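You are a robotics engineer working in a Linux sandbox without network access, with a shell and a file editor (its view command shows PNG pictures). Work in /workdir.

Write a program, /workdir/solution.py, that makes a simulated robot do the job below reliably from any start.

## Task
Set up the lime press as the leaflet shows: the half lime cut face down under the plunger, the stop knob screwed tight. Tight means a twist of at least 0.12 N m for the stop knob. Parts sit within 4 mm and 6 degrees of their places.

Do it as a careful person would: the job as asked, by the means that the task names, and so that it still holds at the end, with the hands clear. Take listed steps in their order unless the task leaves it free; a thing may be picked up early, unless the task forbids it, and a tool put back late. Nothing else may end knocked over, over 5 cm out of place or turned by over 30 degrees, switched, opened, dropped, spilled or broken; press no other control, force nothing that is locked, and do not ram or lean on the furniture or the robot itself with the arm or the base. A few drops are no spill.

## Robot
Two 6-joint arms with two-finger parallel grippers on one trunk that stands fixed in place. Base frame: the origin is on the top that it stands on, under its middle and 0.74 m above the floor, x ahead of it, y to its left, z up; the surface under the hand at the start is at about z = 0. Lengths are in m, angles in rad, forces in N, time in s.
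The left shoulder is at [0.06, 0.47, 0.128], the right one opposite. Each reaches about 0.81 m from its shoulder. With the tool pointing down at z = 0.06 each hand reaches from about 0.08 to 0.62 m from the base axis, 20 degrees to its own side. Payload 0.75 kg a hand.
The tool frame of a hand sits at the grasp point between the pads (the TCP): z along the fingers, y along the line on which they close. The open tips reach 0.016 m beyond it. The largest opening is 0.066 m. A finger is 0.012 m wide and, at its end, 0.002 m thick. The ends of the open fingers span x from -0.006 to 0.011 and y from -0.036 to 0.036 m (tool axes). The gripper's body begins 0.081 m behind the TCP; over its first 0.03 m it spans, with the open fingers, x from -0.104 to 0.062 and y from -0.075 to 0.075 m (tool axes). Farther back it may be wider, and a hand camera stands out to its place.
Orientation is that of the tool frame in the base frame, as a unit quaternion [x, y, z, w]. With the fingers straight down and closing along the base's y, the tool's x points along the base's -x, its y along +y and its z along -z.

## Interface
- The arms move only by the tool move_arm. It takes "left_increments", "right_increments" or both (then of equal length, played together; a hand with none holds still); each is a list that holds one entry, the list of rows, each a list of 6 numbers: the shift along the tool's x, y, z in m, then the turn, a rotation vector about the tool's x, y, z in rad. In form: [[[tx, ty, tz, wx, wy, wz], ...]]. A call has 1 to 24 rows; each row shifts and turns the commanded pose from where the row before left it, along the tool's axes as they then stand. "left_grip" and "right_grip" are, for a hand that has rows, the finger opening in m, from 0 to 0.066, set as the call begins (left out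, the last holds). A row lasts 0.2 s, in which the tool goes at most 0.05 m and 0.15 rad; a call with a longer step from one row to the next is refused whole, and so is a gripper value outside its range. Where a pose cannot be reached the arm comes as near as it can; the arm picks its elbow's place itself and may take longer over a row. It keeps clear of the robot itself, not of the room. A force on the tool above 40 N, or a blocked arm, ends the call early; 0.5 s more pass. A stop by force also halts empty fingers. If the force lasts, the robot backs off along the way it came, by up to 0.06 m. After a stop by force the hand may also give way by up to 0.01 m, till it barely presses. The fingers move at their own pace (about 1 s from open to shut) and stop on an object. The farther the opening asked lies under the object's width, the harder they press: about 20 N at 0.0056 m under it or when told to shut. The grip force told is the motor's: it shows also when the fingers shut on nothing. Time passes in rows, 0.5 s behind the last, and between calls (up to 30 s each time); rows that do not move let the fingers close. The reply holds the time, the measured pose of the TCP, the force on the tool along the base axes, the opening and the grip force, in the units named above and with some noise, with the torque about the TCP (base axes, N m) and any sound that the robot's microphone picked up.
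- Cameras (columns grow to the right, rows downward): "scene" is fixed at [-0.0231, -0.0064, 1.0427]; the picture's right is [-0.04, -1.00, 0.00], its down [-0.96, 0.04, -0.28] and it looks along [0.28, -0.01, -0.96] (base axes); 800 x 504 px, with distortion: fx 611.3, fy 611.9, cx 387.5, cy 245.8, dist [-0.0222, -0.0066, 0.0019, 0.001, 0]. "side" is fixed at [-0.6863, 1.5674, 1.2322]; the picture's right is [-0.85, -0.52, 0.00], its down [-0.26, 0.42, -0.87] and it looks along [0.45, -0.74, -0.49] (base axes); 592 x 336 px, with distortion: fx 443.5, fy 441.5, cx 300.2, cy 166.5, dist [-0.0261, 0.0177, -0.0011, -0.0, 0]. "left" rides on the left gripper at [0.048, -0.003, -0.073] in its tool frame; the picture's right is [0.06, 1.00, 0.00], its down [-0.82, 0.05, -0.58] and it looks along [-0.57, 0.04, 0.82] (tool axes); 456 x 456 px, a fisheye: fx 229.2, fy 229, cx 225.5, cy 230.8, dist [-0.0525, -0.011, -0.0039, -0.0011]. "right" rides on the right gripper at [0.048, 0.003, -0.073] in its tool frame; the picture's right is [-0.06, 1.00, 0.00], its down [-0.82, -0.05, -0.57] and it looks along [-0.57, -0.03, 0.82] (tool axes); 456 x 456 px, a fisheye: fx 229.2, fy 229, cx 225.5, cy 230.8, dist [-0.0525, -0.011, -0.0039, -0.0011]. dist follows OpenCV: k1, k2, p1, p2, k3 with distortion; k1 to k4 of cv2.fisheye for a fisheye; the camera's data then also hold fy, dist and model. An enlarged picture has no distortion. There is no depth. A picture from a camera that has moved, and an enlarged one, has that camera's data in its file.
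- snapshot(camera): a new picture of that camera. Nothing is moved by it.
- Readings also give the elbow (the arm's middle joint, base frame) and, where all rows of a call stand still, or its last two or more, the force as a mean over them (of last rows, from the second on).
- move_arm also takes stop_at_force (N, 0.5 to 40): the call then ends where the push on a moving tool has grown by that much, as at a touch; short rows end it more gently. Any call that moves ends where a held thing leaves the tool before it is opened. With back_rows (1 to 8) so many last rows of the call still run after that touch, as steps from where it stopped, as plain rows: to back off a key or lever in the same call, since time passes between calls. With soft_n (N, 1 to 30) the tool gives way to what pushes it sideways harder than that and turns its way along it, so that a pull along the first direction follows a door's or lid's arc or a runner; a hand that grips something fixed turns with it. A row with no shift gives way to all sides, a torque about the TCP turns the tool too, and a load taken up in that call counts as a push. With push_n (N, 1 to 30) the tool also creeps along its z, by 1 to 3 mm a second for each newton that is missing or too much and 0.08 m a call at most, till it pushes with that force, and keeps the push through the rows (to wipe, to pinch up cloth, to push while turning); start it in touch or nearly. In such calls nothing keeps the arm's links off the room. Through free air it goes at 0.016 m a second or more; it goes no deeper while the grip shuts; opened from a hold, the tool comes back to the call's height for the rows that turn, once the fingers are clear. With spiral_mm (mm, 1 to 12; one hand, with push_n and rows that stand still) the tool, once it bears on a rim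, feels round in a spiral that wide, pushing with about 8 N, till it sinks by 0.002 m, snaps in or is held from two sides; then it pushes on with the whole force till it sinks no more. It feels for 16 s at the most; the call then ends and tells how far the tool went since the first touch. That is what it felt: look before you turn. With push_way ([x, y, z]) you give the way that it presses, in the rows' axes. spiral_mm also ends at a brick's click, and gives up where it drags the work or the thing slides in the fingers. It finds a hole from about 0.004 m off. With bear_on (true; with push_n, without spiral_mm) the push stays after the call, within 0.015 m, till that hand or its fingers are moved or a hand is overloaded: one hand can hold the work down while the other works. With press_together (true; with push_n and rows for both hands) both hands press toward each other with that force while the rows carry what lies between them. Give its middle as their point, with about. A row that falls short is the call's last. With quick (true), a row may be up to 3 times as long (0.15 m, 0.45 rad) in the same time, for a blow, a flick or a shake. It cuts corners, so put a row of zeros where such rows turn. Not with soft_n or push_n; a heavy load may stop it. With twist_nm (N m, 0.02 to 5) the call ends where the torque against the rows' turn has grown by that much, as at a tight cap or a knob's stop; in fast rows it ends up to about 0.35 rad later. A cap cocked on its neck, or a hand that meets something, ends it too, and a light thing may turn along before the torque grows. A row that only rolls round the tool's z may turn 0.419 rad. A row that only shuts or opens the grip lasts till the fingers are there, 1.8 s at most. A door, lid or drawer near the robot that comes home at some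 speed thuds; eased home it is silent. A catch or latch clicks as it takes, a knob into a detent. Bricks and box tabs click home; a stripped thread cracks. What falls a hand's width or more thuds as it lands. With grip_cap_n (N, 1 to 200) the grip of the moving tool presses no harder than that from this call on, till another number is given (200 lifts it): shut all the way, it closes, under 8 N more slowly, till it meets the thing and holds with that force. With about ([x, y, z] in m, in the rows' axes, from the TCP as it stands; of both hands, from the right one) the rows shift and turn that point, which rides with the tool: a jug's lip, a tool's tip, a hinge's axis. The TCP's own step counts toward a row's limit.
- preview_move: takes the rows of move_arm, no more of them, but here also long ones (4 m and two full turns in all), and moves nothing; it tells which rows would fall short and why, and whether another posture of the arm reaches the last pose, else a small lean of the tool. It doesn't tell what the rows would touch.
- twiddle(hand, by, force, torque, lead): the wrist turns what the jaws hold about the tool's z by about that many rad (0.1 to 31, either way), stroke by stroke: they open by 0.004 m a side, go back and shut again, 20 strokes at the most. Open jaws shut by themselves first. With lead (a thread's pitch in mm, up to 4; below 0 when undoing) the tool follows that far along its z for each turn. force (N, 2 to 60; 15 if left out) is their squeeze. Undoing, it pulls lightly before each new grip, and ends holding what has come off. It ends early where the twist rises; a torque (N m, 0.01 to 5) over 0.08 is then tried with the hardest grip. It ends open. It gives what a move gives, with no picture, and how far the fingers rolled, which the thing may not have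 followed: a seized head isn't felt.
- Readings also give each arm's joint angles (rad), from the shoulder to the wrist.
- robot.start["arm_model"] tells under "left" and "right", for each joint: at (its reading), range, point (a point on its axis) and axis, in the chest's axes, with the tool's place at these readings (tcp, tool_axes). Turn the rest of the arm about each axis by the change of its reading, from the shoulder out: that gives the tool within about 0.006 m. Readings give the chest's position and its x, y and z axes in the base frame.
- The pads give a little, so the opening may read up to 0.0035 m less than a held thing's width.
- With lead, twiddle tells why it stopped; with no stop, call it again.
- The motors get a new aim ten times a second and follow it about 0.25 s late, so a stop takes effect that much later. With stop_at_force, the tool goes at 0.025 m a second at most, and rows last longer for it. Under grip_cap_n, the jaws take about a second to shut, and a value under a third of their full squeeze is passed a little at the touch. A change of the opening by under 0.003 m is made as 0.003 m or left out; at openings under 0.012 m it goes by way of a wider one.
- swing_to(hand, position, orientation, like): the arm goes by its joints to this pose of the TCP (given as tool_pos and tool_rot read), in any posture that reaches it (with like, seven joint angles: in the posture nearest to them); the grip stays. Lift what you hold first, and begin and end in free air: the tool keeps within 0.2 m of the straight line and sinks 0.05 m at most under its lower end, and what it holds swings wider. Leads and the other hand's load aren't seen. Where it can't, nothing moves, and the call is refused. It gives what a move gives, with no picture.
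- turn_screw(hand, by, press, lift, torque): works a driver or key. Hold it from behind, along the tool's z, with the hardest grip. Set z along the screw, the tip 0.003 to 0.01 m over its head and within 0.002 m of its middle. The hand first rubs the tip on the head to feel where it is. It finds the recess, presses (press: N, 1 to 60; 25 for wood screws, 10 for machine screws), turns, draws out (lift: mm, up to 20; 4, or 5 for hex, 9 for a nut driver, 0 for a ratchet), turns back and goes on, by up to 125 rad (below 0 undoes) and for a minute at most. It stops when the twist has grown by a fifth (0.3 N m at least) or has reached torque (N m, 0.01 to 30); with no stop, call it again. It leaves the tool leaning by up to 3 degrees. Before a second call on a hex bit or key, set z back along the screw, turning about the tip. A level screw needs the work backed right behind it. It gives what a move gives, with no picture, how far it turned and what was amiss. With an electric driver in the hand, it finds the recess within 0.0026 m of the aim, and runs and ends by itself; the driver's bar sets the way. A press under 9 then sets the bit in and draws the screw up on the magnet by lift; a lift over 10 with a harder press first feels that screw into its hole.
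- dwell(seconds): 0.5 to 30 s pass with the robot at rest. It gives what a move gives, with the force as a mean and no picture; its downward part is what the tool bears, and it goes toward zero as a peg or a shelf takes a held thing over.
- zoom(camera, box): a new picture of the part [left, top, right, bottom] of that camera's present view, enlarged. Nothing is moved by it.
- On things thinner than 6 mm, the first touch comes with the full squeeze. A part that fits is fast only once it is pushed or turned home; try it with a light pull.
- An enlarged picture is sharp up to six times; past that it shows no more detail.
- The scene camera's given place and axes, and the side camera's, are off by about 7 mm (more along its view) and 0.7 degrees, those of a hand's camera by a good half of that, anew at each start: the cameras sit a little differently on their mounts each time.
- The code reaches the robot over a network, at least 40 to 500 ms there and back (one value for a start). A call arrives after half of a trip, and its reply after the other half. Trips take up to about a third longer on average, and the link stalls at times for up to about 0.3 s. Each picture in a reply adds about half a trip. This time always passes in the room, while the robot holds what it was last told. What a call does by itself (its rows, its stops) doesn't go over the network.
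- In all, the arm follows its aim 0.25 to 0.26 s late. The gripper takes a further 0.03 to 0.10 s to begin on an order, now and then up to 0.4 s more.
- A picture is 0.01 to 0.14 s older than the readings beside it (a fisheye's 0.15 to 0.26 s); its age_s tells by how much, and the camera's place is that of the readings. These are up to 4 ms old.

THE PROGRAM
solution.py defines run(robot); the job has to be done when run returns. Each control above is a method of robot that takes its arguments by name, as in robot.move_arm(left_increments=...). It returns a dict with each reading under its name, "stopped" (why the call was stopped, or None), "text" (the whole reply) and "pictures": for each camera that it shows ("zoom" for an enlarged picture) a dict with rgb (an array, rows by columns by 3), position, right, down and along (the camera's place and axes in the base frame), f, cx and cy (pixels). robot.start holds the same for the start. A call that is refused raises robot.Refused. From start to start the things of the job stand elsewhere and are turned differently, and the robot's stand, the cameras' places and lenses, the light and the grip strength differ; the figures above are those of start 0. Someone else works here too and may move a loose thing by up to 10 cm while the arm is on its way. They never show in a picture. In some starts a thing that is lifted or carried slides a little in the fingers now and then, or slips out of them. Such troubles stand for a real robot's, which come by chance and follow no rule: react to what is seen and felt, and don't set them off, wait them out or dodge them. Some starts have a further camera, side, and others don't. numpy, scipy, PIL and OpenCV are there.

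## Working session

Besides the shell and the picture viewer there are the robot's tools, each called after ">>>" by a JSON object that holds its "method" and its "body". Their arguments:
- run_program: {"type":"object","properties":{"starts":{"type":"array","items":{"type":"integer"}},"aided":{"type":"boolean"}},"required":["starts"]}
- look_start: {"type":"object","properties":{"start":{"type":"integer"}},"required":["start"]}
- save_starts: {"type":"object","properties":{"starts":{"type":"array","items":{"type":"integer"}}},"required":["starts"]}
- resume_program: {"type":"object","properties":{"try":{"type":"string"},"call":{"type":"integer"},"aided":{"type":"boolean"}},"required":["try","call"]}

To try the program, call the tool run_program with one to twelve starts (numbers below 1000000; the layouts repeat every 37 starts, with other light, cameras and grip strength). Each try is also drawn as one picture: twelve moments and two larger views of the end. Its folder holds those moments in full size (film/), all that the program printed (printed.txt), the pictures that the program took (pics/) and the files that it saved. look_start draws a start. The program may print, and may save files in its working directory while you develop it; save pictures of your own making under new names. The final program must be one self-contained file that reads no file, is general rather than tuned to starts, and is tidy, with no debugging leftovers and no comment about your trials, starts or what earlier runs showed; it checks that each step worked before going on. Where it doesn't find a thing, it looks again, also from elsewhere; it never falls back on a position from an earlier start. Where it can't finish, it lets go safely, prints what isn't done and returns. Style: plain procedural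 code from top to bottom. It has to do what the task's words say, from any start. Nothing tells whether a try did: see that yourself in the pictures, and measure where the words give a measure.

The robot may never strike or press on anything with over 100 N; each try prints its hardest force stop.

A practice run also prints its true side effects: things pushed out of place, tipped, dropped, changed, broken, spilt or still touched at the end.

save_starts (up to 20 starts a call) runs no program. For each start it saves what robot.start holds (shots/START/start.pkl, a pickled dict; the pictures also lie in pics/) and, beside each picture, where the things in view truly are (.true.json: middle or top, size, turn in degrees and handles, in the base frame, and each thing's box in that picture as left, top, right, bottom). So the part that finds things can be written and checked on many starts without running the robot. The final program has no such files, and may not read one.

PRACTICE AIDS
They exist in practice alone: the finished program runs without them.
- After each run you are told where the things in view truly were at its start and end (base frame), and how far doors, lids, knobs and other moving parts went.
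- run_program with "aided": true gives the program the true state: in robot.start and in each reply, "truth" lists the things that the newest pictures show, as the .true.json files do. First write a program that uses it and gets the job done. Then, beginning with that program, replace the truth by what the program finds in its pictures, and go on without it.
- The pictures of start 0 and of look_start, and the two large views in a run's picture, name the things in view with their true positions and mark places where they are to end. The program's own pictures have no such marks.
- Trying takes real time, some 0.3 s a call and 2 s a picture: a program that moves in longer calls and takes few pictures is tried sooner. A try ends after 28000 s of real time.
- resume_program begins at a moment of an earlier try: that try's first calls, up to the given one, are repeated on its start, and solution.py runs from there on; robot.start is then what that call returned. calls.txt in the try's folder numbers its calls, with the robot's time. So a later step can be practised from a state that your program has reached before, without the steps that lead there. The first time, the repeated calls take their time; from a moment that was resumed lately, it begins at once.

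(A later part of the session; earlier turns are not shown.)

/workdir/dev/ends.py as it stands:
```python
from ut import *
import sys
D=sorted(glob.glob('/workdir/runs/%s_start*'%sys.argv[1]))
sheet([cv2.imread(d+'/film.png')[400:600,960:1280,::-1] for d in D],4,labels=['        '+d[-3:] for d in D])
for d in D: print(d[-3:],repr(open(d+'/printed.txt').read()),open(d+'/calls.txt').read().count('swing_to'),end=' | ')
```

>>> {"method": "run_program", "body": {"starts": [550,556,558,559,560,561,562,563,564,565,566,567]}}

```text
start 550: the program ran to its end; ended at 1176 s after 580 calls; force stops 1, the hardest at 40 N; side effects: none; picture: runs/084_start550/film.png
truly, at the start (base frame, m): lime press base middle [0.247, 0.012, 0.092], turned 31.0 degrees; juice glass middle [0.254, -0.148, 0.036], turned 176.0 degrees; drip collar middle [0.433, -0.099, 0.011], turned 28.0 degrees; pip strainer middle [0.342, -0.427, 0.017], turned 146.0 degrees; half lime middle [0.176, -0.15, 0.013], turned -133.0 degrees; plunger bar middle [0.482, -0.287, 0.038], turned 138.0 degrees; stop knob middle [0.37, -0.319, 0.024], turned -144.0 degrees; press board middle [0.343, -0.29, 0.005], turned -88.0 degrees; lime press leaflet middle [0.595, 0.026, 0.133], turned -90.0 degrees
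truly, at the end (base frame, m): lime press base middle [0.247, 0.013, 0.092], turned 31.0 degrees; juice glass middle [0.246, 0.012, 0.048], turned -99.0 degrees; drip collar middle [0.246, 0.012, 0.082], turned 161.0 degrees; pip strainer middle [0.247, 0.013, 0.095], turned -120.0 degrees; half lime middle [0.246, 0.013, 0.112], turned -107.0 degrees; plunger bar middle [0.247, 0.013, 0.157], turned 31.0 degrees; stop knob middle [0.303, 0.046, 0.186], turned -79.0 degrees; press board middle [0.343, -0.29, 0.005], turned -88.0 degrees

start 556: the program ran to its end; ended at 1233 s after 584 calls; force stops 0; side effects: none; picture: runs/084_start556/film.png
truly, at the start (base frame, m): lime press base middle [0.3, 0.058, 0.092], turned 89.0 degrees; juice glass middle [0.242, -0.425, 0.03], turned -119.0 degrees; drip collar middle [0.388, -0.363, 0.017], turned -159.0 degrees; pip strainer middle [0.217, -0.274, 0.019], turned -6.0 degrees; half lime middle [0.299, -0.154, 0.023], turned -85.0 degrees; plunger bar middle [0.42, -0.141, 0.042], turned 67.0 degrees; stop knob middle [0.334, -0.261, 0.024], turned 85.0 degrees; press board middle [0.326, -0.215, 0.005], turned -95.0 degrees; lime press leaflet middle [0.602, 0.095, 0.133], turned -92.0 degrees
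truly, at the end (base frame, m): lime press base middle [0.3, 0.058, 0.092], turned 88.0 degrees; juice glass middle [0.301, 0.057, 0.048], turned -19.0 degrees; drip collar middle [0.301, 0.057, 0.082], turned -62.0 degrees; pip strainer middle [0.301, 0.058, 0.095], turned 130.0 degrees; half lime middle [0.3, 0.059, 0.112], turned -32.0 degrees; plunger bar middle [0.3, 0.059, 0.157], turned 88.0 degrees; stop knob middle [0.302, 0.123, 0.186], turned 42.0 degrees; press board middle [0.326, -0.215, 0.005], turned -95.0 degrees

start 558: the program ran to its end; ended at 1493 s after 658 calls; force stops 0; side effects: none; picture: runs/084_start558/film.png
truly, at the start (base frame, m): lime press base middle [0.33, 0.038, 0.092], turned -33.0 degrees; juice glass middle [0.19, -0.107, 0.03], turned 7.0 degrees; drip collar middle [0.328, -0.358, 0.021], turned 114.0 degrees; pip strainer middle [0.234, -0.428, 0.009], turned 19.0 degrees; half lime middle [0.191, -0.26, 0.013], turned -178.0 degrees; plunger bar middle [0.403, -0.172, 0.042], turned 180.0 degrees; stop knob middle [0.374, -0.275, 0.024], turned 54.0 degrees; press board middle [0.346, -0.271, 0.005], turned -92.0 degrees
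truly, at the end (base frame, m): lime press base middle [0.329, 0.022, 0.092], turned -43.0 degrees; juice glass middle [0.329, 0.021, 0.048], turned 36.0 degrees; drip collar middle [0.328, 0.022, 0.082], turned 35.0 degrees; pip strainer middle [0.329, 0.022, 0.095], turned 132.0 degrees; half lime middle [0.329, 0.022, 0.112], turned -58.0 degrees; plunger bar middle [0.328, 0.023, 0.157], turned 137.0 degrees; stop knob middle [0.376, -0.022, 0.186], turned -83.0 degrees; press board middle [0.346, -0.271, 0.005], turned -92.0 degrees

start 559: the program ran to its end; ended at 1260 s after 599 calls; force stops 0; side effects: none; picture: runs/084_start559/film.png
truly, at the start (base frame, m): lime press base middle [0.206, -0.048, 0.092], turned 21.0 degrees; juice glass middle [0.371, -0.179, 0.035], turned 64.0 degrees; drip collar middle [0.193, -0.325, 0.021], turned -162.0 degrees; pip strainer middle [0.259, -0.522, 0.009], turned 178.0 degrees; half lime middle [0.341, -0.417, 0.023], turned -91.0 degrees; plunger bar middle [0.449, -0.4, 0.036], turned -106.0 degrees; stop knob middle [0.318, -0.329, 0.024], turned -112.0 degrees; press board middle [0.3, -0.339, 0.005], turned -87.0 degrees
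truly, at the end (base frame, m): lime press base middle [0.212, -0.055, 0.092], turned 14.0 degrees; juice glass middle [0.211, -0.056, 0.048], turned 153.0 degrees; drip collar middle [0.211, -0.057, 0.082], turned 154.0 degrees; pip strainer middle [0.211, -0.056, 0.095], turned -137.0 degrees; half lime middle [0.211, -0.055, 0.112], turned 29.0 degrees; plunger bar middle [0.213, -0.056, 0.157], turned -166.0 degrees; stop knob middle [0.276, -0.039, 0.186], turned -58.0 degrees; press board middle [0.3, -0.339, 0.005], turned -87.0 degrees

start 560: the program ran to its end; ended at 1124 s after 553 calls; force stops 0; side effects: none; picture: runs/084_start560/film.png
truly, at the start (base frame, m): lime press base middle [0.259, -0.041, 0.092], turned 107.0 degrees; juice glass middle [0.286, -0.409, 0.04], turned 170.0 degrees; drip collar middle [0.385, -0.404, 0.021], turned -85.0 degrees; pip strainer middle [0.194, -0.385, 0.01], turned 16.0 degrees; half lime middle [0.26, -0.204, 0.023], turned 89.0 degrees; plunger bar middle [0.463, -0.305, 0.04], turned 11.0 degrees; stop knob middle [0.34, -0.34, 0.024], turned 89.0 degrees; press board middle [0.329, -0.295, 0.005], turned -91.0 degrees
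truly, at the end (base frame, m): lime press base middle [0.259, -0.04, 0.092], turned 107.0 degrees; juice glass middle [0.259, -0.041, 0.048], turned -84.0 degrees; drip collar middle [0.258, -0.041, 0.082], turned -34.0 degrees; pip strainer middle [0.259, -0.041, 0.095], turned -35.0 degrees; half lime middle [0.259, -0.04, 0.112], turned 99.0 degrees; plunger bar middle [0.259, -0.04, 0.157], turned 107.0 degrees; stop knob middle [0.24, 0.022, 0.186], turned 98.0 degrees; press board middle [0.329, -0.295, 0.005], turned -91.0 degrees

start 561: the program ran to its end; ended at 1306 s after 637 calls; force stops 0; side effects: none; picture: runs/084_start561/film.png
truly, at the start (base frame, m): lime press base middle [0.25, 0.061, 0.092], turned -20.0 degrees; juice glass middle [0.319, -0.127, 0.04], turned -75.0 degrees; drip collar middle [0.298, -0.377, 0.011], turned -144.0 degrees; pip strainer middle [0.217, -0.242, 0.019], turned -12.0 degrees; half lime middle [0.404, 0.03, 0.013], turned 65.0 degrees; plunger bar middle [0.465, -0.211, 0.038], turned -19.0 degrees; stop knob middle [0.315, -0.221, 0.024], turned -144.0 degrees; press board middle [0.309, -0.192, 0.005], turned -89.0 degrees; lime press leaflet middle [0.564, 0.154, 0.133], turned -91.0 degrees
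truly, at the end (base frame, m): lime press base middle [0.262, 0.076, 0.092], turned -7.0 degrees; juice glass middle [0.262, 0.076, 0.048], turned -64.0 degrees; drip collar middle [0.262, 0.076, 0.082], turned -103.0 degrees; pip strainer middle [0.262, 0.076, 0.095], turned -44.0 degrees; half lime middle [0.262, 0.076, 0.112], turned 78.0 degrees; plunger bar middle [0.262, 0.077, 0.157], turned -7.0 degrees; stop knob middle [0.326, 0.069, 0.186], turned -157.0 degrees; press board middle [0.309, -0.192, 0.005], turned -89.0 degrees

start 562: the program ran to its end; ended at 1146 s after 518 calls; force stops 0; side effects: none; picture: runs/084_start562/film.png
truly, at the start (base frame, m): lime press base middle [0.217, 0.018, 0.092], turned -174.0 degrees; juice glass middle [0.255, -0.428, 0.04], turned -67.0 degrees; drip collar middle [0.154, -0.305, 0.012], turned -82.0 degrees; pip strainer middle [0.274, -0.113, 0.009], turned 179.0 degrees; half lime middle [0.251, -0.209, 0.023], turned 117.0 degrees; plunger bar middle [0.421, -0.369, 0.038], turned -61.0 degrees; stop knob middle [0.314, -0.291, 0.024], turned -59.0 degrees; press board middle [0.286, -0.323, 0.005], turned -89.0 degrees
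truly, at the end (base frame, m): lime press base middle [0.216, 0.017, 0.092], turned -174.0 degrees; juice glass middle [0.215, 0.018, 0.048], turned 131.0 degrees; drip collar middle [0.215, 0.018, 0.082], turned -165.0 degrees; pip strainer middle [0.215, 0.019, 0.095], turned 154.0 degrees; half lime middle [0.216, 0.017, 0.112], turned 116.0 degrees; plunger bar middle [0.216, 0.017, 0.157], turned 6.0 degrees; stop knob middle [0.151, 0.01, 0.186], turned -19.0 degrees; press board middle [0.286, -0.324, 0.005], turned -89.0 degrees

start 563: the program ran to its end; ended at 1347 s after 640 calls; force stops 0; side effects: none; picture: runs/084_start563/film.png
truly, at the start (base frame, m): lime press base middle [0.204, 0.095, 0.092], turned -47.0 degrees; juice glass middle [0.353, -0.011, 0.03], turned -98.0 degrees; drip collar middle [0.158, -0.287, 0.016], turned 7.0 degrees; pip strainer middle [0.259, -0.336, 0.017], turned -30.0 degrees; half lime middle [0.318, -0.149, 0.023], turned 65.0 degrees; plunger bar middle [0.448, -0.186, 0.032], turned -80.0 degrees; stop knob middle [0.326, -0.213, 0.024], turned 11.0 degrees; press board middle [0.285, -0.2, 0.005], turned -90.0 degrees; lime press leaflet middle [0.562, 0.146, 0.133], turned -87.0 degrees
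truly, at the end (base frame, m): lime press base middle [0.204, 0.096, 0.092], turned -46.0 degrees; juice glass middle [0.205, 0.097, 0.048], turned 134.0 degrees; drip collar middle [0.205, 0.097, 0.082], turned -159.0 degrees; pip strainer middle [0.205, 0.096, 0.095], turned 176.0 degrees; half lime middle [0.205, 0.094, 0.112], turned 75.0 degrees; plunger bar middle [0.204, 0.097, 0.157], turned -46.0 degrees; stop knob middle [0.249, 0.049, 0.186], turned 42.0 degrees; press board middle [0.285, -0.2, 0.005], turned -90.0 degrees

start 564: the program ran to its end; ended at 1441 s after 655 calls; force stops 0; side effects: none; picture: runs/084_start564/film.png
truly, at the start (base frame, m): lime press base middle [0.237, 0.062, 0.092], turned 171.0 degrees; juice glass middle [0.368, -0.064, 0.03], turned 96.0 degrees; drip collar middle [0.219, -0.247, 0.021], turned 90.0 degrees; pip strainer middle [0.36, -0.361, 0.019], turned 17.0 degrees; half lime middle [0.167, -0.169, 0.02], turned 143.0 degrees; plunger bar middle [0.294, -0.165, 0.042], turned 96.0 degrees; stop knob middle [0.296, -0.292, 0.024], turned 90.0 degrees; press board middle [0.284, -0.247, 0.005], turned -90.0 degrees; lime press leaflet middle [0.543, 0.091, 0.133], turned -88.0 degrees
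truly, at the end (base frame, m): lime press base middle [0.237, 0.062, 0.092], turned 171.0 degrees; juice glass middle [0.238, 0.062, 0.048], turned 177.0 degrees; drip collar middle [0.238, 0.063, 0.082], turned -149.0 degrees; pip strainer middle [0.237, 0.064, 0.095], turned -101.0 degrees; half lime middle [0.236, 0.062, 0.112], turned 73.0 degrees; plunger bar middle [0.237, 0.063, 0.157], turned 171.0 degrees; stop knob middle [0.173, 0.073, 0.186], turned 54.0 degrees; press board middle [0.284, -0.247, 0.005], turned -90.0 degrees

start 565: the program ran to its end; ended at 1268 s after 594 calls; force stops 0; side effects: none; picture: runs/084_start565/film.png
truly, at the start (base frame, m): lime press base middle [0.261, 0.081, 0.092], turned -152.0 degrees; juice glass middle [0.324, -0.35, 0.035], turned 82.0 degrees; drip collar middle [0.278, -0.112, 0.021], turned -85.0 degrees; pip strainer middle [0.236, -0.365, 0.009], turned 178.0 degrees; half lime middle [0.405, -0.069, 0.017], turned -80.0 degrees; plunger bar middle [0.499, -0.266, 0.032], turned -113.0 degrees; stop knob middle [0.305, -0.199, 0.024], turned 51.0 degrees; press board middle [0.285, -0.196, 0.005], turned -84.0 degrees; lime press leaflet middle [0.566, 0.161, 0.133], turned -88.0 degrees
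truly, at the end (base frame, m): lime press base middle [0.261, 0.082, 0.092], turned -152.0 degrees; juice glass middle [0.261, 0.082, 0.048], turned -74.0 degrees; drip collar middle [0.261, 0.082, 0.082], turned 27.0 degrees; pip strainer middle [0.26, 0.081, 0.095], turned 85.0 degrees; half lime middle [0.26, 0.082, 0.112], turned 36.0 degrees; plunger bar middle [0.26, 0.082, 0.157], turned -152.0 degrees; stop knob middle [0.203, 0.051, 0.186], turned 102.0 degrees; press board middle [0.285, -0.196, 0.005], turned -84.0 degrees

start 566: the program ran to its end; ended at 1121 s after 562 calls; force stops 0; side effects: none; picture: runs/084_start566/film.png
truly, at the start (base frame, m): lime press base middle [0.201, 0.064, 0.092], turned -98.0 degrees; juice glass middle [0.234, -0.168, 0.04], turned 101.0 degrees; drip collar middle [0.247, -0.426, 0.011], turned -112.0 degrees; pip strainer middle [0.151, -0.307, 0.01], turned -97.0 degrees; half lime middle [0.316, -0.321, 0.023], turned -18.0 degrees; plunger bar middle [0.464, -0.291, 0.032], turned 72.0 degrees; stop knob middle [0.3, -0.255, 0.024], turned -154.0 degrees; press board middle [0.285, -0.25, 0.005], turned -90.0 degrees; lime press leaflet middle [0.527, 0.098, 0.133], turned -93.0 degrees
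truly, at the end (base frame, m): lime press base middle [0.201, 0.063, 0.092], turned -98.0 degrees; juice glass middle [0.201, 0.062, 0.048], turned 99.0 degrees; drip collar middle [0.2, 0.063, 0.082], turned -36.0 degrees; pip strainer middle [0.201, 0.063, 0.095], turned 178.0 degrees; half lime middle [0.201, 0.061, 0.112], turned -8.0 degrees; plunger bar middle [0.202, 0.062, 0.157], turned 82.0 degrees; stop knob middle [0.192, -0.002, 0.186], turned -117.0 degrees; press board middle [0.287, -0.249, 0.005], turned -90.0 degrees

start 567: the program ran to its end; ended at 1511 s after 614 calls; force stops 0; side effects: none; picture: runs/084_start567/film.png
truly, at the start (base frame, m): lime press base middle [0.204, 0.045, 0.092], turned 134.0 degrees; juice glass middle [0.375, -0.038, 0.03], turned 157.0 degrees; drip collar middle [0.188, -0.228, 0.017], turned -72.0 degrees; pip strainer middle [0.197, -0.382, 0.019], turned 12.0 degrees; half lime middle [0.286, -0.164, 0.023], turned 121.0 degrees; plunger bar middle [0.433, -0.379, 0.038], turned 10.0 degrees; stop knob middle [0.31, -0.25, 0.024], turned 70.0 degrees; lime press leaflet middle [0.555, 0.078, 0.133], turned -89.0 degrees; press board middle [0.305, -0.278, 0.005], turned -97.0 degrees
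truly, at the end (base frame, m): lime press base middle [0.204, 0.045, 0.092], turned 134.0 degrees; juice glass middle [0.204, 0.046, 0.048], turned 121.0 degrees; drip collar middle [0.203, 0.045, 0.082], turned -69.0 degrees; pip strainer middle [0.203, 0.045, 0.095], turned 71.0 degrees; half lime middle [0.204, 0.044, 0.112], turned 37.0 degrees; plunger bar middle [0.205, 0.045, 0.157], turned 134.0 degrees; stop knob middle [0.159, 0.091, 0.186], turned 60.0 degrees; press board middle [0.305, -0.278, 0.005], turned -97.0 degrees
```

```bash
cd /workdir/dev; python3 ends.py 084; cmp ../solution.py clean_v7.py && echo same
```

```text
550 '' 9 | 556 '' 5 | 558 '' 10 | 559 '' 10 | 560 '' 5 | 561 '' 9 | 562 '' 4 | 563 '' 10 | 564 '' 11 | 565 '' 7 | 566 '' 4 | 567 '' 7 | same
```

View /workdir/pics/a.png

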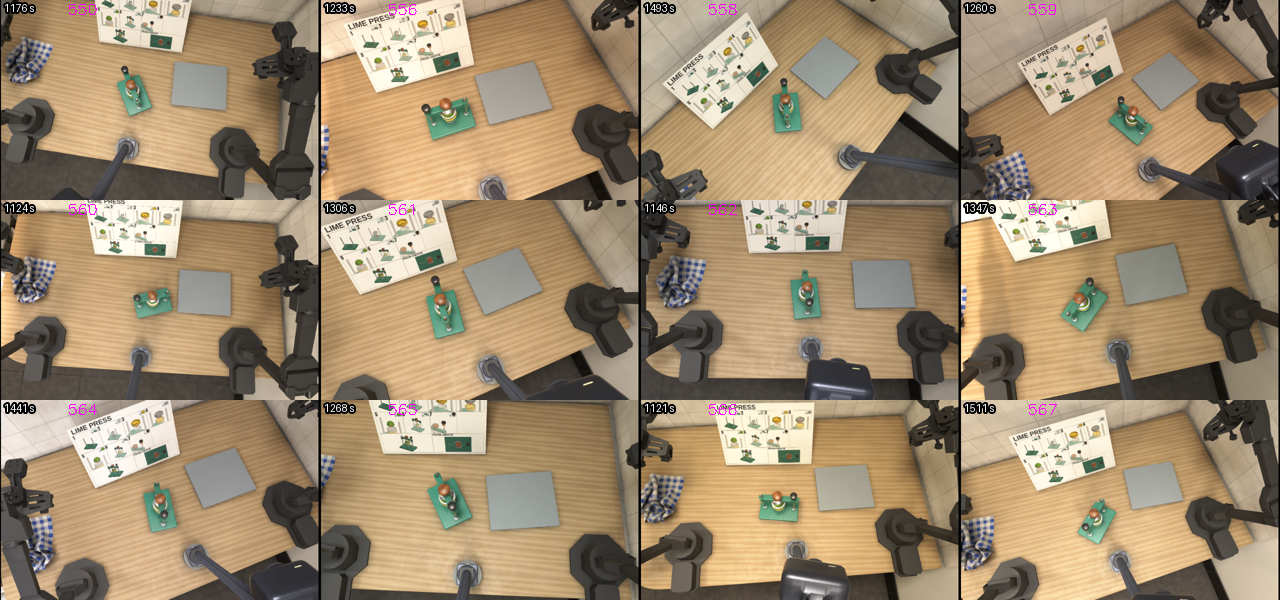

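>>> {"method": "run_program", "body": {"starts": [568,569,570,571,572,573,574,575,576,577,578,579]}}

```text
start 568: the program ran to its end; ended at 1153 s after 549 calls; force stops 0; side effects: none; picture: runs/085_start568/film.png
truly, at the start (base frame, m): lime press base middle [0.256, 0.008, 0.092], turned -117.0 degrees; juice glass middle [0.355, -0.388, 0.04], turned 90.0 degrees; drip collar middle [0.27, -0.3, 0.021], turned 90.0 degrees; pip strainer middle [0.234, -0.472, 0.009], turned 126.0 degrees; half lime middle [0.182, -0.23, 0.013], turned 179.0 degrees; plunger bar middle [0.473, -0.386, 0.032], turned -107.0 degrees; stop knob middle [0.357, -0.31, 0.024], turned -45.0 degrees; press board middle [0.335, -0.3, 0.005], turned -90.0 degrees; lime press leaflet middle [0.56, 0.069, 0.133], turned -88.0 degrees
truly, at the end (base frame, m): lime press base middle [0.255, 0.008, 0.092], turned -117.0 degrees; juice glass middle [0.254, 0.007, 0.048], turned 141.0 degrees; drip collar middle [0.255, 0.007, 0.082], turned 130.0 degrees; pip strainer middle [0.255, 0.008, 0.095], turned -64.0 degrees; half lime middle [0.254, 0.007, 0.112], turned -149.0 degrees; plunger bar middle [0.256, 0.008, 0.157], turned 63.0 degrees; stop knob middle [0.225, -0.05, 0.186], turned -9.0 degrees; press board middle [0.335, -0.3, 0.005], turned -90.0 degrees

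start 569: the program ran to its end; ended at 1048 s after 536 calls; force stops 0; side effects: none; picture: runs/085_start569/film.png
truly, at the start (base frame, m): lime press base middle [0.256, -0.002, 0.092], turned -76.0 degrees; juice glass middle [0.13, -0.166, 0.03], turned -53.0 degrees; drip collar middle [0.465, -0.287, 0.011], turned 36.0 degrees; pip strainer middle [0.259, -0.421, 0.009], turned 22.0 degrees; half lime middle [0.268, -0.166, 0.023], turned 169.0 degrees; plunger bar middle [0.375, -0.314, 0.042], turned 88.0 degrees; stop knob middle [0.302, -0.229, 0.024], turned 120.0 degrees; press board middle [0.285, -0.25, 0.005], turned -90.0 degrees; lime press leaflet middle [0.536, 0.091, 0.133], turned -82.0 degrees
truly, at the end (base frame, m): lime press base middle [0.259, -0.004, 0.092], turned -79.0 degrees; juice glass middle [0.258, -0.004, 0.048], turned -30.0 degrees; drip collar middle [0.259, -0.004, 0.082], turned 108.0 degrees; pip strainer middle [0.259, -0.004, 0.095], turned 86.0 degrees; half lime middle [0.259, -0.003, 0.112], turned -175.0 degrees; plunger bar middle [0.259, -0.004, 0.157], turned -79.0 degrees; stop knob middle [0.272, -0.068, 0.186], turned 152.0 degrees; press board middle [0.285, -0.25, 0.005], turned -90.0 degrees

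start 570: the program ran to its end; ended at 1417 s after 619 calls; force stops 0; side effects: none; picture: runs/085_start570/film.png
truly, at the start (base frame, m): lime press base middle [0.252, 0.041, 0.092], turned -6.0 degrees; juice glass middle [0.398, 0.02, 0.03], turned 25.0 degrees; drip collar middle [0.244, -0.364, 0.021], turned 2.0 degrees; pip strainer middle [0.214, -0.135, 0.019], turned -50.0 degrees; half lime middle [0.379, -0.122, 0.023], turned 47.0 degrees; plunger bar middle [0.496, -0.29, 0.032], turned -95.0 degrees; stop knob middle [0.309, -0.219, 0.024], turned -78.0 degrees; press board middle [0.301, -0.231, 0.005], turned -76.0 degrees; lime press leaflet middle [0.575, 0.104, 0.133], turned -84.0 degrees
truly, at the end (base frame, m): lime press base middle [0.253, 0.044, 0.092], turned -4.0 degrees; juice glass middle [0.253, 0.043, 0.048], turned 48.0 degrees; drip collar middle [0.253, 0.042, 0.082], turned 79.0 degrees; pip strainer middle [0.254, 0.043, 0.095], turned -102.0 degrees; half lime middle [0.254, 0.044, 0.112], turned 26.0 degrees; plunger bar middle [0.254, 0.044, 0.157], turned 176.0 degrees; stop knob middle [0.318, 0.039, 0.186], turned -37.0 degrees; press board middle [0.301, -0.231, 0.005], turned -76.0 degrees

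start 571: the program ran to its end; ended at 1176 s after 522 calls; force stops 0; side effects: none; picture: runs/085_start571/film.png
truly, at the start (base frame, m): lime press base middle [0.268, -0.04, 0.092], turned 111.0 degrees; juice glass middle [0.491, -0.383, 0.03], turned 166.0 degrees; drip collar middle [0.467, -0.305, 0.012], turned 89.0 degrees; pip strainer middle [0.356, -0.401, 0.019], turned 166.0 degrees; half lime middle [0.217, -0.214, 0.02], turned 69.0 degrees; plunger bar middle [0.198, -0.4, 0.032], turned -91.0 degrees; stop knob middle [0.344, -0.326, 0.024], turned 155.0 degrees; press board middle [0.335, -0.3, 0.005], turned -90.0 degrees
truly, at the end (base frame, m): lime press base middle [0.267, -0.039, 0.092], turned 111.0 degrees; juice glass middle [0.267, -0.039, 0.048], turned -120.0 degrees; drip collar middle [0.268, -0.039, 0.082], turned 159.0 degrees; pip strainer middle [0.267, -0.039, 0.095], turned -143.0 degrees; half lime middle [0.266, -0.038, 0.112], turned 13.0 degrees; plunger bar middle [0.267, -0.04, 0.157], turned 111.0 degrees; stop knob middle [0.244, 0.021, 0.186], turned 175.0 degrees; press board middle [0.335, -0.3, 0.005], turned -90.0 degrees

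start 572: the program ran to its end; ended at 1121 s after 553 calls; force stops 0; side effects: none; picture: runs/085_start572/film.png
truly, at the start (base frame, m): lime press base middle [0.168, 0.065, 0.092], turned -95.0 degrees; juice glass middle [0.384, -0.167, 0.03], turned -173.0 degrees; drip collar middle [0.164, -0.104, 0.021], turned -2.0 degrees; pip strainer middle [0.134, -0.272, 0.019], turned 94.0 degrees; half lime middle [0.302, -0.001, 0.013], turned -53.0 degrees; plunger bar middle [0.314, -0.318, 0.042], turned -151.0 degrees; stop knob middle [0.202, -0.226, 0.024], turned 55.0 degrees; press board middle [0.226, -0.219, 0.005], turned -92.0 degrees; lime press leaflet middle [0.499, 0.166, 0.133], turned -89.0 degrees
truly, at the end (base frame, m): lime press base middle [0.169, 0.063, 0.092], turned -96.0 degrees; juice glass middle [0.169, 0.064, 0.048], turned -148.0 degrees; drip collar middle [0.17, 0.064, 0.082], turned -9.0 degrees; pip strainer middle [0.169, 0.065, 0.095], turned -8.0 degrees; half lime middle [0.169, 0.065, 0.112], turned -90.0 degrees; plunger bar middle [0.169, 0.063, 0.157], turned 84.0 degrees; stop knob middle [0.163, -0.001, 0.186], turned -31.0 degrees; press board middle [0.226, -0.219, 0.005], turned -92.0 degrees; lime press leaflet middle [0.499, 0.166, 0.133], turned -89.0 degrees

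start 573: the program ran to its end; ended at 1185 s after 552 calls; force stops 0; side effects: none; picture: runs/085_start573/film.png
truly, at the start (base frame, m): lime press base middle [0.235, 0.07, 0.092], turned -90.0 degrees; juice glass middle [0.204, -0.305, 0.04], turned -78.0 degrees; drip collar middle [0.193, -0.136, 0.021], turned 153.0 degrees; pip strainer middle [0.119, -0.016, 0.009], turned 70.0 degrees; half lime middle [0.339, 0.024, 0.013], turned -154.0 degrees; plunger bar middle [0.341, -0.215, 0.042], turned -102.0 degrees; stop knob middle [0.241, -0.243, 0.024], turned 77.0 degrees; lime press leaflet middle [0.52, 0.139, 0.133], turned -97.0 degrees; press board middle [0.236, -0.213, 0.005], turned -92.0 degrees
truly, at the end (base frame, m): lime press base middle [0.236, 0.068, 0.092], turned -91.0 degrees; juice glass middle [0.237, 0.068, 0.048], turned -18.0 degrees; drip collar middle [0.236, 0.068, 0.082], turned 133.0 degrees; pip strainer middle [0.236, 0.069, 0.095], turned 157.0 degrees; half lime middle [0.236, 0.068, 0.112], turned 132.0 degrees; plunger bar middle [0.236, 0.069, 0.157], turned -91.0 degrees; stop knob middle [0.235, 0.003, 0.186], turned 8.0 degrees; press board middle [0.236, -0.213, 0.005], turned -92.0 degrees

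start 574: the program ran to its end; ended at 1392 s after 586 calls; force stops 0; side effects: none; picture: runs/085_start574/film.png
truly, at the start (base frame, m): lime press base middle [0.317, 0.008, 0.092], turned 166.0 degrees; juice glass middle [0.496, -0.296, 0.03], turned 82.0 degrees; drip collar middle [0.221, -0.452, 0.017], turned -27.0 degrees; pip strainer middle [0.247, -0.136, 0.009], turned -40.0 degrees; half lime middle [0.496, -0.366, 0.013], turned -13.0 degrees; plunger bar middle [0.398, -0.294, 0.042], turned 84.0 degrees; stop knob middle [0.31, -0.262, 0.024], turned -132.0 degrees; press board middle [0.318, -0.306, 0.005], turned -90.0 degrees
truly, at the end (base frame, m): lime press base middle [0.315, 0.009, 0.092], turned 164.0 degrees; juice glass middle [0.314, 0.009, 0.048], turned 119.0 degrees; drip collar middle [0.315, 0.009, 0.082], turned 174.0 degrees; pip strainer middle [0.316, 0.009, 0.095], turned -117.0 degrees; half lime middle [0.314, 0.009, 0.112], turned -1.0 degrees; plunger bar middle [0.314, 0.01, 0.157], turned 164.0 degrees; stop knob middle [0.252, 0.027, 0.186], turned -82.0 degrees; press board middle [0.318, -0.306, 0.005], turned -90.0 degrees

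start 575: the program ran to its end; ended at 1320 s after 557 calls; force stops 0; side effects: none; picture: runs/085_start575/film.png
truly, at the start (base frame, m): lime press base middle [0.147, 0.092, 0.092], turned -7.0 degrees; juice glass middle [0.112, -0.167, 0.04], turned -169.0 degrees; drip collar middle [0.124, -0.298, 0.017], turned -41.0 degrees; pip strainer middle [0.308, -0.064, 0.016], turned -62.0 degrees; half lime middle [0.288, 0.028, 0.013], turned 70.0 degrees; plunger bar middle [0.267, -0.322, 0.042], turned 89.0 degrees; stop knob middle [0.233, -0.193, 0.024], turned -175.0 degrees; lime press leaflet middle [0.489, 0.15, 0.133], turned -90.0 degrees; press board middle [0.225, -0.208, 0.005], turned -75.0 degrees
truly, at the end (base frame, m): lime press base middle [0.147, 0.092, 0.092], turned -7.0 degrees; juice glass middle [0.147, 0.093, 0.048], turned 71.0 degrees; drip collar middle [0.147, 0.092, 0.082], turned -177.0 degrees; pip strainer middle [0.148, 0.093, 0.095], turned 3.0 degrees; half lime middle [0.147, 0.093, 0.112], turned 126.0 degrees; plunger bar middle [0.146, 0.092, 0.157], turned -7.0 degrees; stop knob middle [0.211, 0.084, 0.186], turned -65.0 degrees; lime press leaflet middle [0.489, 0.15, 0.133], turned -90.0 degrees; press board middle [0.225, -0.208, 0.005], turned -75.0 degrees

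start 576: the program ran to its end; ended at 1111 s after 542 calls; force stops 0; side effects: none; picture: runs/085_start576/film.png
truly, at the start (base frame, m): lime press base middle [0.196, -0.031, 0.092], turned 66.0 degrees; juice glass middle [0.253, -0.469, 0.03], turned -12.0 degrees; drip collar middle [0.377, -0.09, 0.011], turned 120.0 degrees; pip strainer middle [0.452, -0.292, 0.009], turned 54.0 degrees; half lime middle [0.153, -0.305, 0.017], turned -56.0 degrees; plunger bar middle [0.363, -0.28, 0.042], turned -89.0 degrees; stop knob middle [0.291, -0.291, 0.024], turned 49.0 degrees; lime press leaflet middle [0.551, 0.039, 0.133], turned -87.0 degrees; press board middle [0.285, -0.3, 0.005], turned -90.0 degrees
truly, at the end (base frame, m): lime press base middle [0.2, -0.028, 0.092], turned 70.0 degrees; juice glass middle [0.201, -0.027, 0.048], turned -105.0 degrees; drip collar middle [0.2, -0.027, 0.082], turned 170.0 degrees; pip strainer middle [0.2, -0.027, 0.095], turned 106.0 degrees; half lime middle [0.201, -0.028, 0.112], turned -76.0 degrees; plunger bar middle [0.2, -0.028, 0.157], turned -110.0 degrees; stop knob middle [0.223, 0.033, 0.186], turned 121.0 degrees; press board middle [0.285, -0.3, 0.005], turned -90.0 degrees

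start 577: the program ran to its end; ended at 1129 s after 551 calls; force stops 0; side effects: none; picture: runs/085_start577/film.png
truly, at the start (base frame, m): lime press base middle [0.286, 0.013, 0.092], turned -8.0 degrees; juice glass middle [0.406, -0.111, 0.03], turned -39.0 degrees; drip collar middle [0.347, -0.451, 0.016], turned -43.0 degrees; pip strainer middle [0.176, -0.212, 0.009], turned 83.0 degrees; half lime middle [0.226, -0.306, 0.013], turned 178.0 degrees; plunger bar middle [0.448, -0.289, 0.042], turned -84.0 degrees; stop knob middle [0.37, -0.274, 0.024], turned -84.0 degrees; press board middle [0.361, -0.302, 0.005], turned -89.0 degrees
truly, at the end (base frame, m): lime press base middle [0.292, 0.024, 0.092], turned 0.0 degrees; juice glass middle [0.292, 0.023, 0.048], turned 51.0 degrees; drip collar middle [0.292, 0.024, 0.082], turned 88.0 degrees; pip strainer middle [0.293, 0.024, 0.095], turned 30.0 degrees; half lime middle [0.293, 0.025, 0.112], turned 148.0 degrees; plunger bar middle [0.292, 0.024, 0.157], turned -180.0 degrees; stop knob middle [0.357, 0.024, 0.186], turned -31.0 degrees; press board middle [0.361, -0.302, 0.005], turned -89.0 degrees

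start 578: the program ran to its end; ended at 1214 s after 570 calls; force stops 0; side effects: none; picture: runs/085_start578/film.png
truly, at the start (base frame, m): lime press base middle [0.283, 0.088, 0.092], turned -44.0 degrees; juice glass middle [0.279, -0.082, 0.04], turned -86.0 degrees; drip collar middle [0.2, -0.162, 0.017], turned -158.0 degrees; pip strainer middle [0.389, -0.326, 0.017], turned -97.0 degrees; half lime middle [0.218, -0.292, 0.023], turned -22.0 degrees; plunger bar middle [0.502, -0.238, 0.032], turned 102.0 degrees; stop knob middle [0.326, -0.177, 0.024], turned 136.0 degrees; press board middle [0.321, -0.181, 0.005], turned -96.0 degrees; lime press leaflet middle [0.602, 0.168, 0.133], turned -89.0 degrees
truly, at the end (base frame, m): lime press base middle [0.283, 0.089, 0.092], turned -44.0 degrees; juice glass middle [0.283, 0.088, 0.048], turned -51.0 degrees; drip collar middle [0.282, 0.088, 0.082], turned 76.0 degrees; pip strainer middle [0.283, 0.088, 0.095], turned 17.0 degrees; half lime middle [0.284, 0.088, 0.112], turned 71.0 degrees; plunger bar middle [0.282, 0.088, 0.157], turned 136.0 degrees; stop knob middle [0.33, 0.044, 0.186], turned 177.0 degrees

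start 579: the program ran to its end; ended at 1158 s after 543 calls; force stops 0; side effects: none; picture: runs/085_start579/film.png
truly, at the start (base frame, m): lime press base middle [0.199, -0.003, 0.092], turned 45.0 degrees; juice glass middle [0.336, -0.168, 0.04], turned -143.0 degrees; drip collar middle [0.407, -0.304, 0.017], turned -109.0 degrees; pip strainer middle [0.161, -0.338, 0.015], turned -52.0 degrees; half lime middle [0.274, -0.413, 0.013], turned 142.0 degrees; plunger bar middle [0.132, -0.203, 0.032], turned 102.0 degrees; stop knob middle [0.331, -0.289, 0.024], turned -177.0 degrees; press board middle [0.285, -0.25, 0.005], turned -90.0 degrees; lime press leaflet middle [0.532, 0.088, 0.133], turned -96.0 degrees
truly, at the end (base frame, m): lime press base middle [0.199, -0.002, 0.092], turned 45.0 degrees; juice glass middle [0.199, -0.002, 0.048], turned -11.0 degrees; drip collar middle [0.199, -0.002, 0.082], turned -107.0 degrees; pip strainer middle [0.198, -0.001, 0.095], turned -102.0 degrees; half lime middle [0.197, -0.002, 0.112], turned -126.0 degrees; plunger bar middle [0.199, -0.002, 0.157], turned 45.0 degrees; stop knob middle [0.245, 0.044, 0.186], turned -111.0 degrees; press board middle [0.285, -0.25, 0.005], turned -90.0 degrees
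```

```bash
cd /workdir/dev; python3 ends.py 085; echo; cmp ../solution.py clean_v7.py && cmp ../solution.py ../runs/085_start579/solution.py && echo same; grep -nE '^import|^from|print\(' ../solution.py; python3 - <<'E'
import re
s=open('/workdir/solution.py').read()
names=re.findall(r'^def (\w+)',s,re.M)+re.findall(r'^([A-Z_]+) =',s,re.M)
print('unused:',[n for n in names if len(re.findall(r'\b%s\b'%n,s))<2])
E
```

```text
568 '' 4 | 569 '' 5 | 570 '' 12 | 571 '' 5 | 572 '' 5 | 573 '' 5 | 574 '' 6 | 575 '' 6 | 576 '' 5 | 577 '' 7 | 578 '' 6 | 579 '' 6 | 
same
6:import numpy as np
7:import cv2
8:from scipy.spatial.transform import Rotation
908:            if footprint(belief[top], BODIES[top][0], point[:2]) < 0]
916:    edge = footprint(*board, pose[:2, 3])
918:    off = {top: footprint(belief[top], BODIES[top][0], carry(pose, skin_of(name))[:, :2]).min() > 3 * MM
921:        outward = unit(footprint(*board, pose[:2, 3] + np.eye(2) * MM) - edge)
978:def footprint(pose, body, points):
992:        board = footprint(belief["board"], BODIES["board"][0], GRID) < 0
1015:            match &= footprint(pose, body, eye[:2] + (GRID - eye[:2]) * (eye[2] - height) / (eye[2] - level)) > 3 * MM
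1026:        outside = footprint(pose_of(rot=rot_z(turn)), body, near)
1060:            edge = footprint(belief["board"], BODIES["board"][0], spot[:2, 3])
1337:    room = np.min([footprint(pose, body, points) for pose, body in others + ROBOT + now["room"]], axis=0) - size
1338:    edge = footprint(belief["board"], BODIES["board"][0], points)
1799:        print("Not done: could not take the hands out of the way; nothing was moved")
1803:        print("Not done: could not find the press and its board; nothing was moved")
1809:        print("Not done: the hand's camera could not make out the press; nothing was moved")
1818:    print("Not done: the stop knob is not tight")
1820:        print("Not done: the", name, "is not in its place")
unused: ['run']
```

View /workdir/pics/a.png

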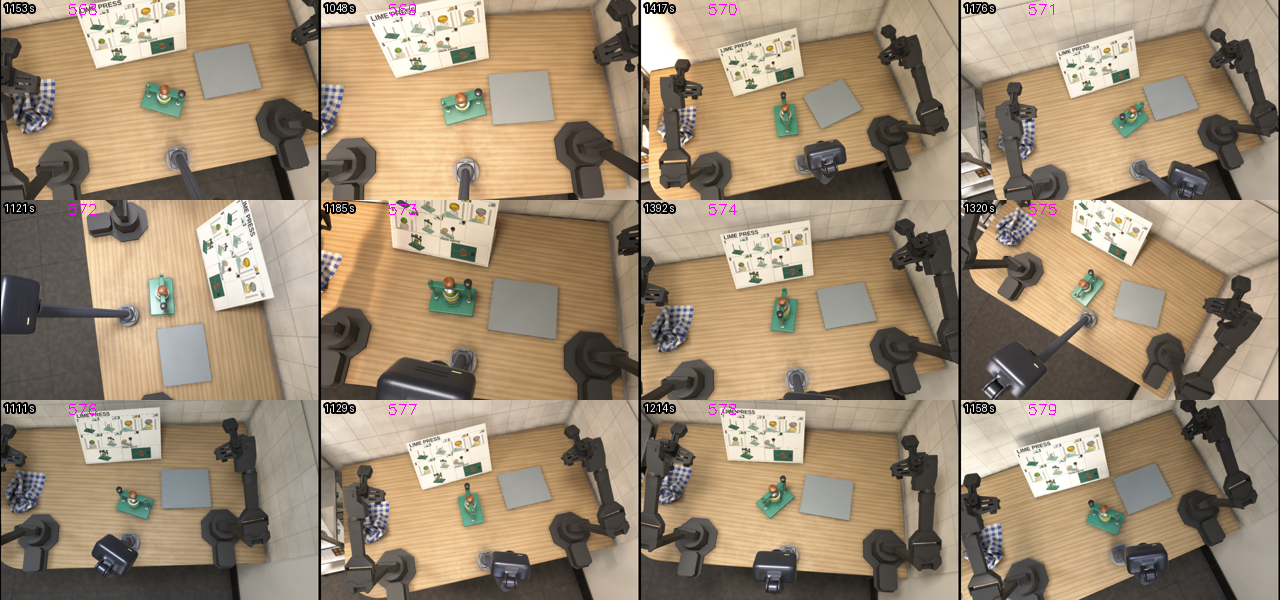

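```bash
cd /workdir && cmp solution.py dev/clean_v7.py && echo same && ls && ls -d */ | head -50 && find . -maxdepth 3 -type d -name '*579*' | head
```

```text
same
dev
pics
runs
shots
solution.py
start0
dev/
pics/
runs/
shots/
start0/
./runs/085_start579
```

```bash
cd /workdir && wc -l solution.py && grep -n '^def ' solution.py | head -120
```

```text
1820 solution.py
17:def unit(v):
21:def rot_x(a):
25:def rot_y(a):
29:def rot_z(a):
33:def rot_of(vector):
37:def vector_of(rot):
41:def pose_of(point=(0, 0, 0), rot=np.eye(3)):
48:def inverse(pose):
52:def carry(pose, points):
56:def nudged(pose, step):
61:def shifted(pose, shift):
65:def gap(goal, pose):
70:def angle_between(a, b):
74:def turn_onto(a, b):
79:def heading(v):
95:def links_at(hand, q):
107:def tool_at(hand, q):
111:def jacobian(hand, q):
117:def joints_at(hand, tool):
130:def joint_room(q):
134:def pointing(azimuth, tilt):
141:def turned(profile, soft=(), x=0.0):
153:def slab(half_x, half_y, bottom, top, rounding):
160:def inside(piece, points):
169:def along_line(a, b, spacing):
175:def turned_outline(piece, eye, spacing):
198:def slab_outline(piece, eye, spacing):
211:def outline(shape, eye, spacing):
220:def hidden(points, eye, blockers):
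237:def camera_pose(picture):
242:def view_of(picture, pose):
254:def project(view, points):
273:def sampled(image, pixels):
278:def in_sight(view, pixels):
285:def cover(view, points, margin=1.0 * MM):
298:def trace(view, shape, pose):
315:def crossings(view, pixels, normals, reach, faint):
328:def edge_maps(view, shrink, faint):
342:def first_guesses(view, shape, expected, doubt, tries):
370:def match_holes(view, holes, expected):
396:def refine(views, shape, pose, expected, trust, widths):
421:def doubt_of(shift, turn):
426:def fit(views, shape, expected, doubt, tries=0):
443:def support(view, shape, expected, doubt, tries):
490:def at_fingers(points, width):
507:def block(name):
511:def believe(name, value, doubt):
518:def loosen(name, doubt):
522:def tie(name, links):
529:def forget_slack(hand, distance):
538:def learn(links, step, before, after):
547:def joints(hand):
554:def true_tool(hand, q=None):
558:def joints_for(hand, tool):
563:def opening(hand):
567:def true_camera(camera):
571:def links_of(camera, name):
586:def camera_mount(hand, picture):
596:def begin(robot):
614:def friction_band(hand, q):
620:def steps_between(hand, a, b, pace):
627:def send(hand, commands, **options):
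650:def follow(hand, path, touching=False, **options):
669:def in_reach(hand, tool):
673:def straight(hand, start, goal, pace):
684:def glide(hand, goal, pace=8 * MM, **options):
688:def is_near(hand, goal, within):
694:def settle(hand, goal, within, tries=3):
705:def set_fingers(hand, width, force=200):
732:def tapered(near, far, spacing=9):
752:def solids(leaving_out=(), also=()):
762:def distances(things, points):
771:def skin_of(name):
779:def hand_skin(width, held=None):
784:def clearances(hand, q, skin, things):
794:def awkwardness(hand, tools, skin, things):
806:def roomiest(hand, tools):
818:def take(camera, box=None):
830:def close_up(view, point, radius):
839:def aim(view, name):
850:def look(view, name, tries=0, grace=0.0):
868:def look_at_held(view, hand):
885:def is_tumbled(name):
889:def lowest_point(name, pose):
895:def middle_of(name, pose):
899:def resting(name, point, rot):
905:def ground_under(point):
912:def rest_on_top(name):
939:def follow_base(view, play, tries=12):
949:def suppose(camera, name, pose, doubt):
966:def from_above(view, height):
978:def footprint(pose, body, points):
985:def colour_match(view, name):
1019:def spots(match, body):
1037:def make_out(view, name, spot):
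1054:def pick_out(view, name, fallen):
1075:def map_room():
1101:def swing(hand, q):
1114:def toil(hand, path, skin, things, least, budget=np.inf):
1125:def ways_out(hand, tool, skin, things, wander):
1147:def route(hand, goal, wander):
1166:def travel(hand, goal):
1177:def rise_to(hand, goal):
1187:def park(hand):
1196:def lookout(hand, point, distance, side):
1212:def find(names, attempts=5, fallen=False):
1228:def recall(values, doubt):
1234:def see_press(view, tries):
1248:def calibrate(hand):
1261:def face_threaded_post(hand):
1298:def grip_on(name, azimuth, tilt):
1307:def lifted(tool, rise):
1312:def seat_of(name):
1322:def costs_round(hand, pose, grip, rise, skin, things, step=1):
1332:def free_spots(name):
1348:def best_rest(hand, name, grip, places):
1365:def best_grip(hand, name):
1384:def holding(hand):
1388:def let_go(hand):
1405:def lower(hand, goal, gap_left):
```

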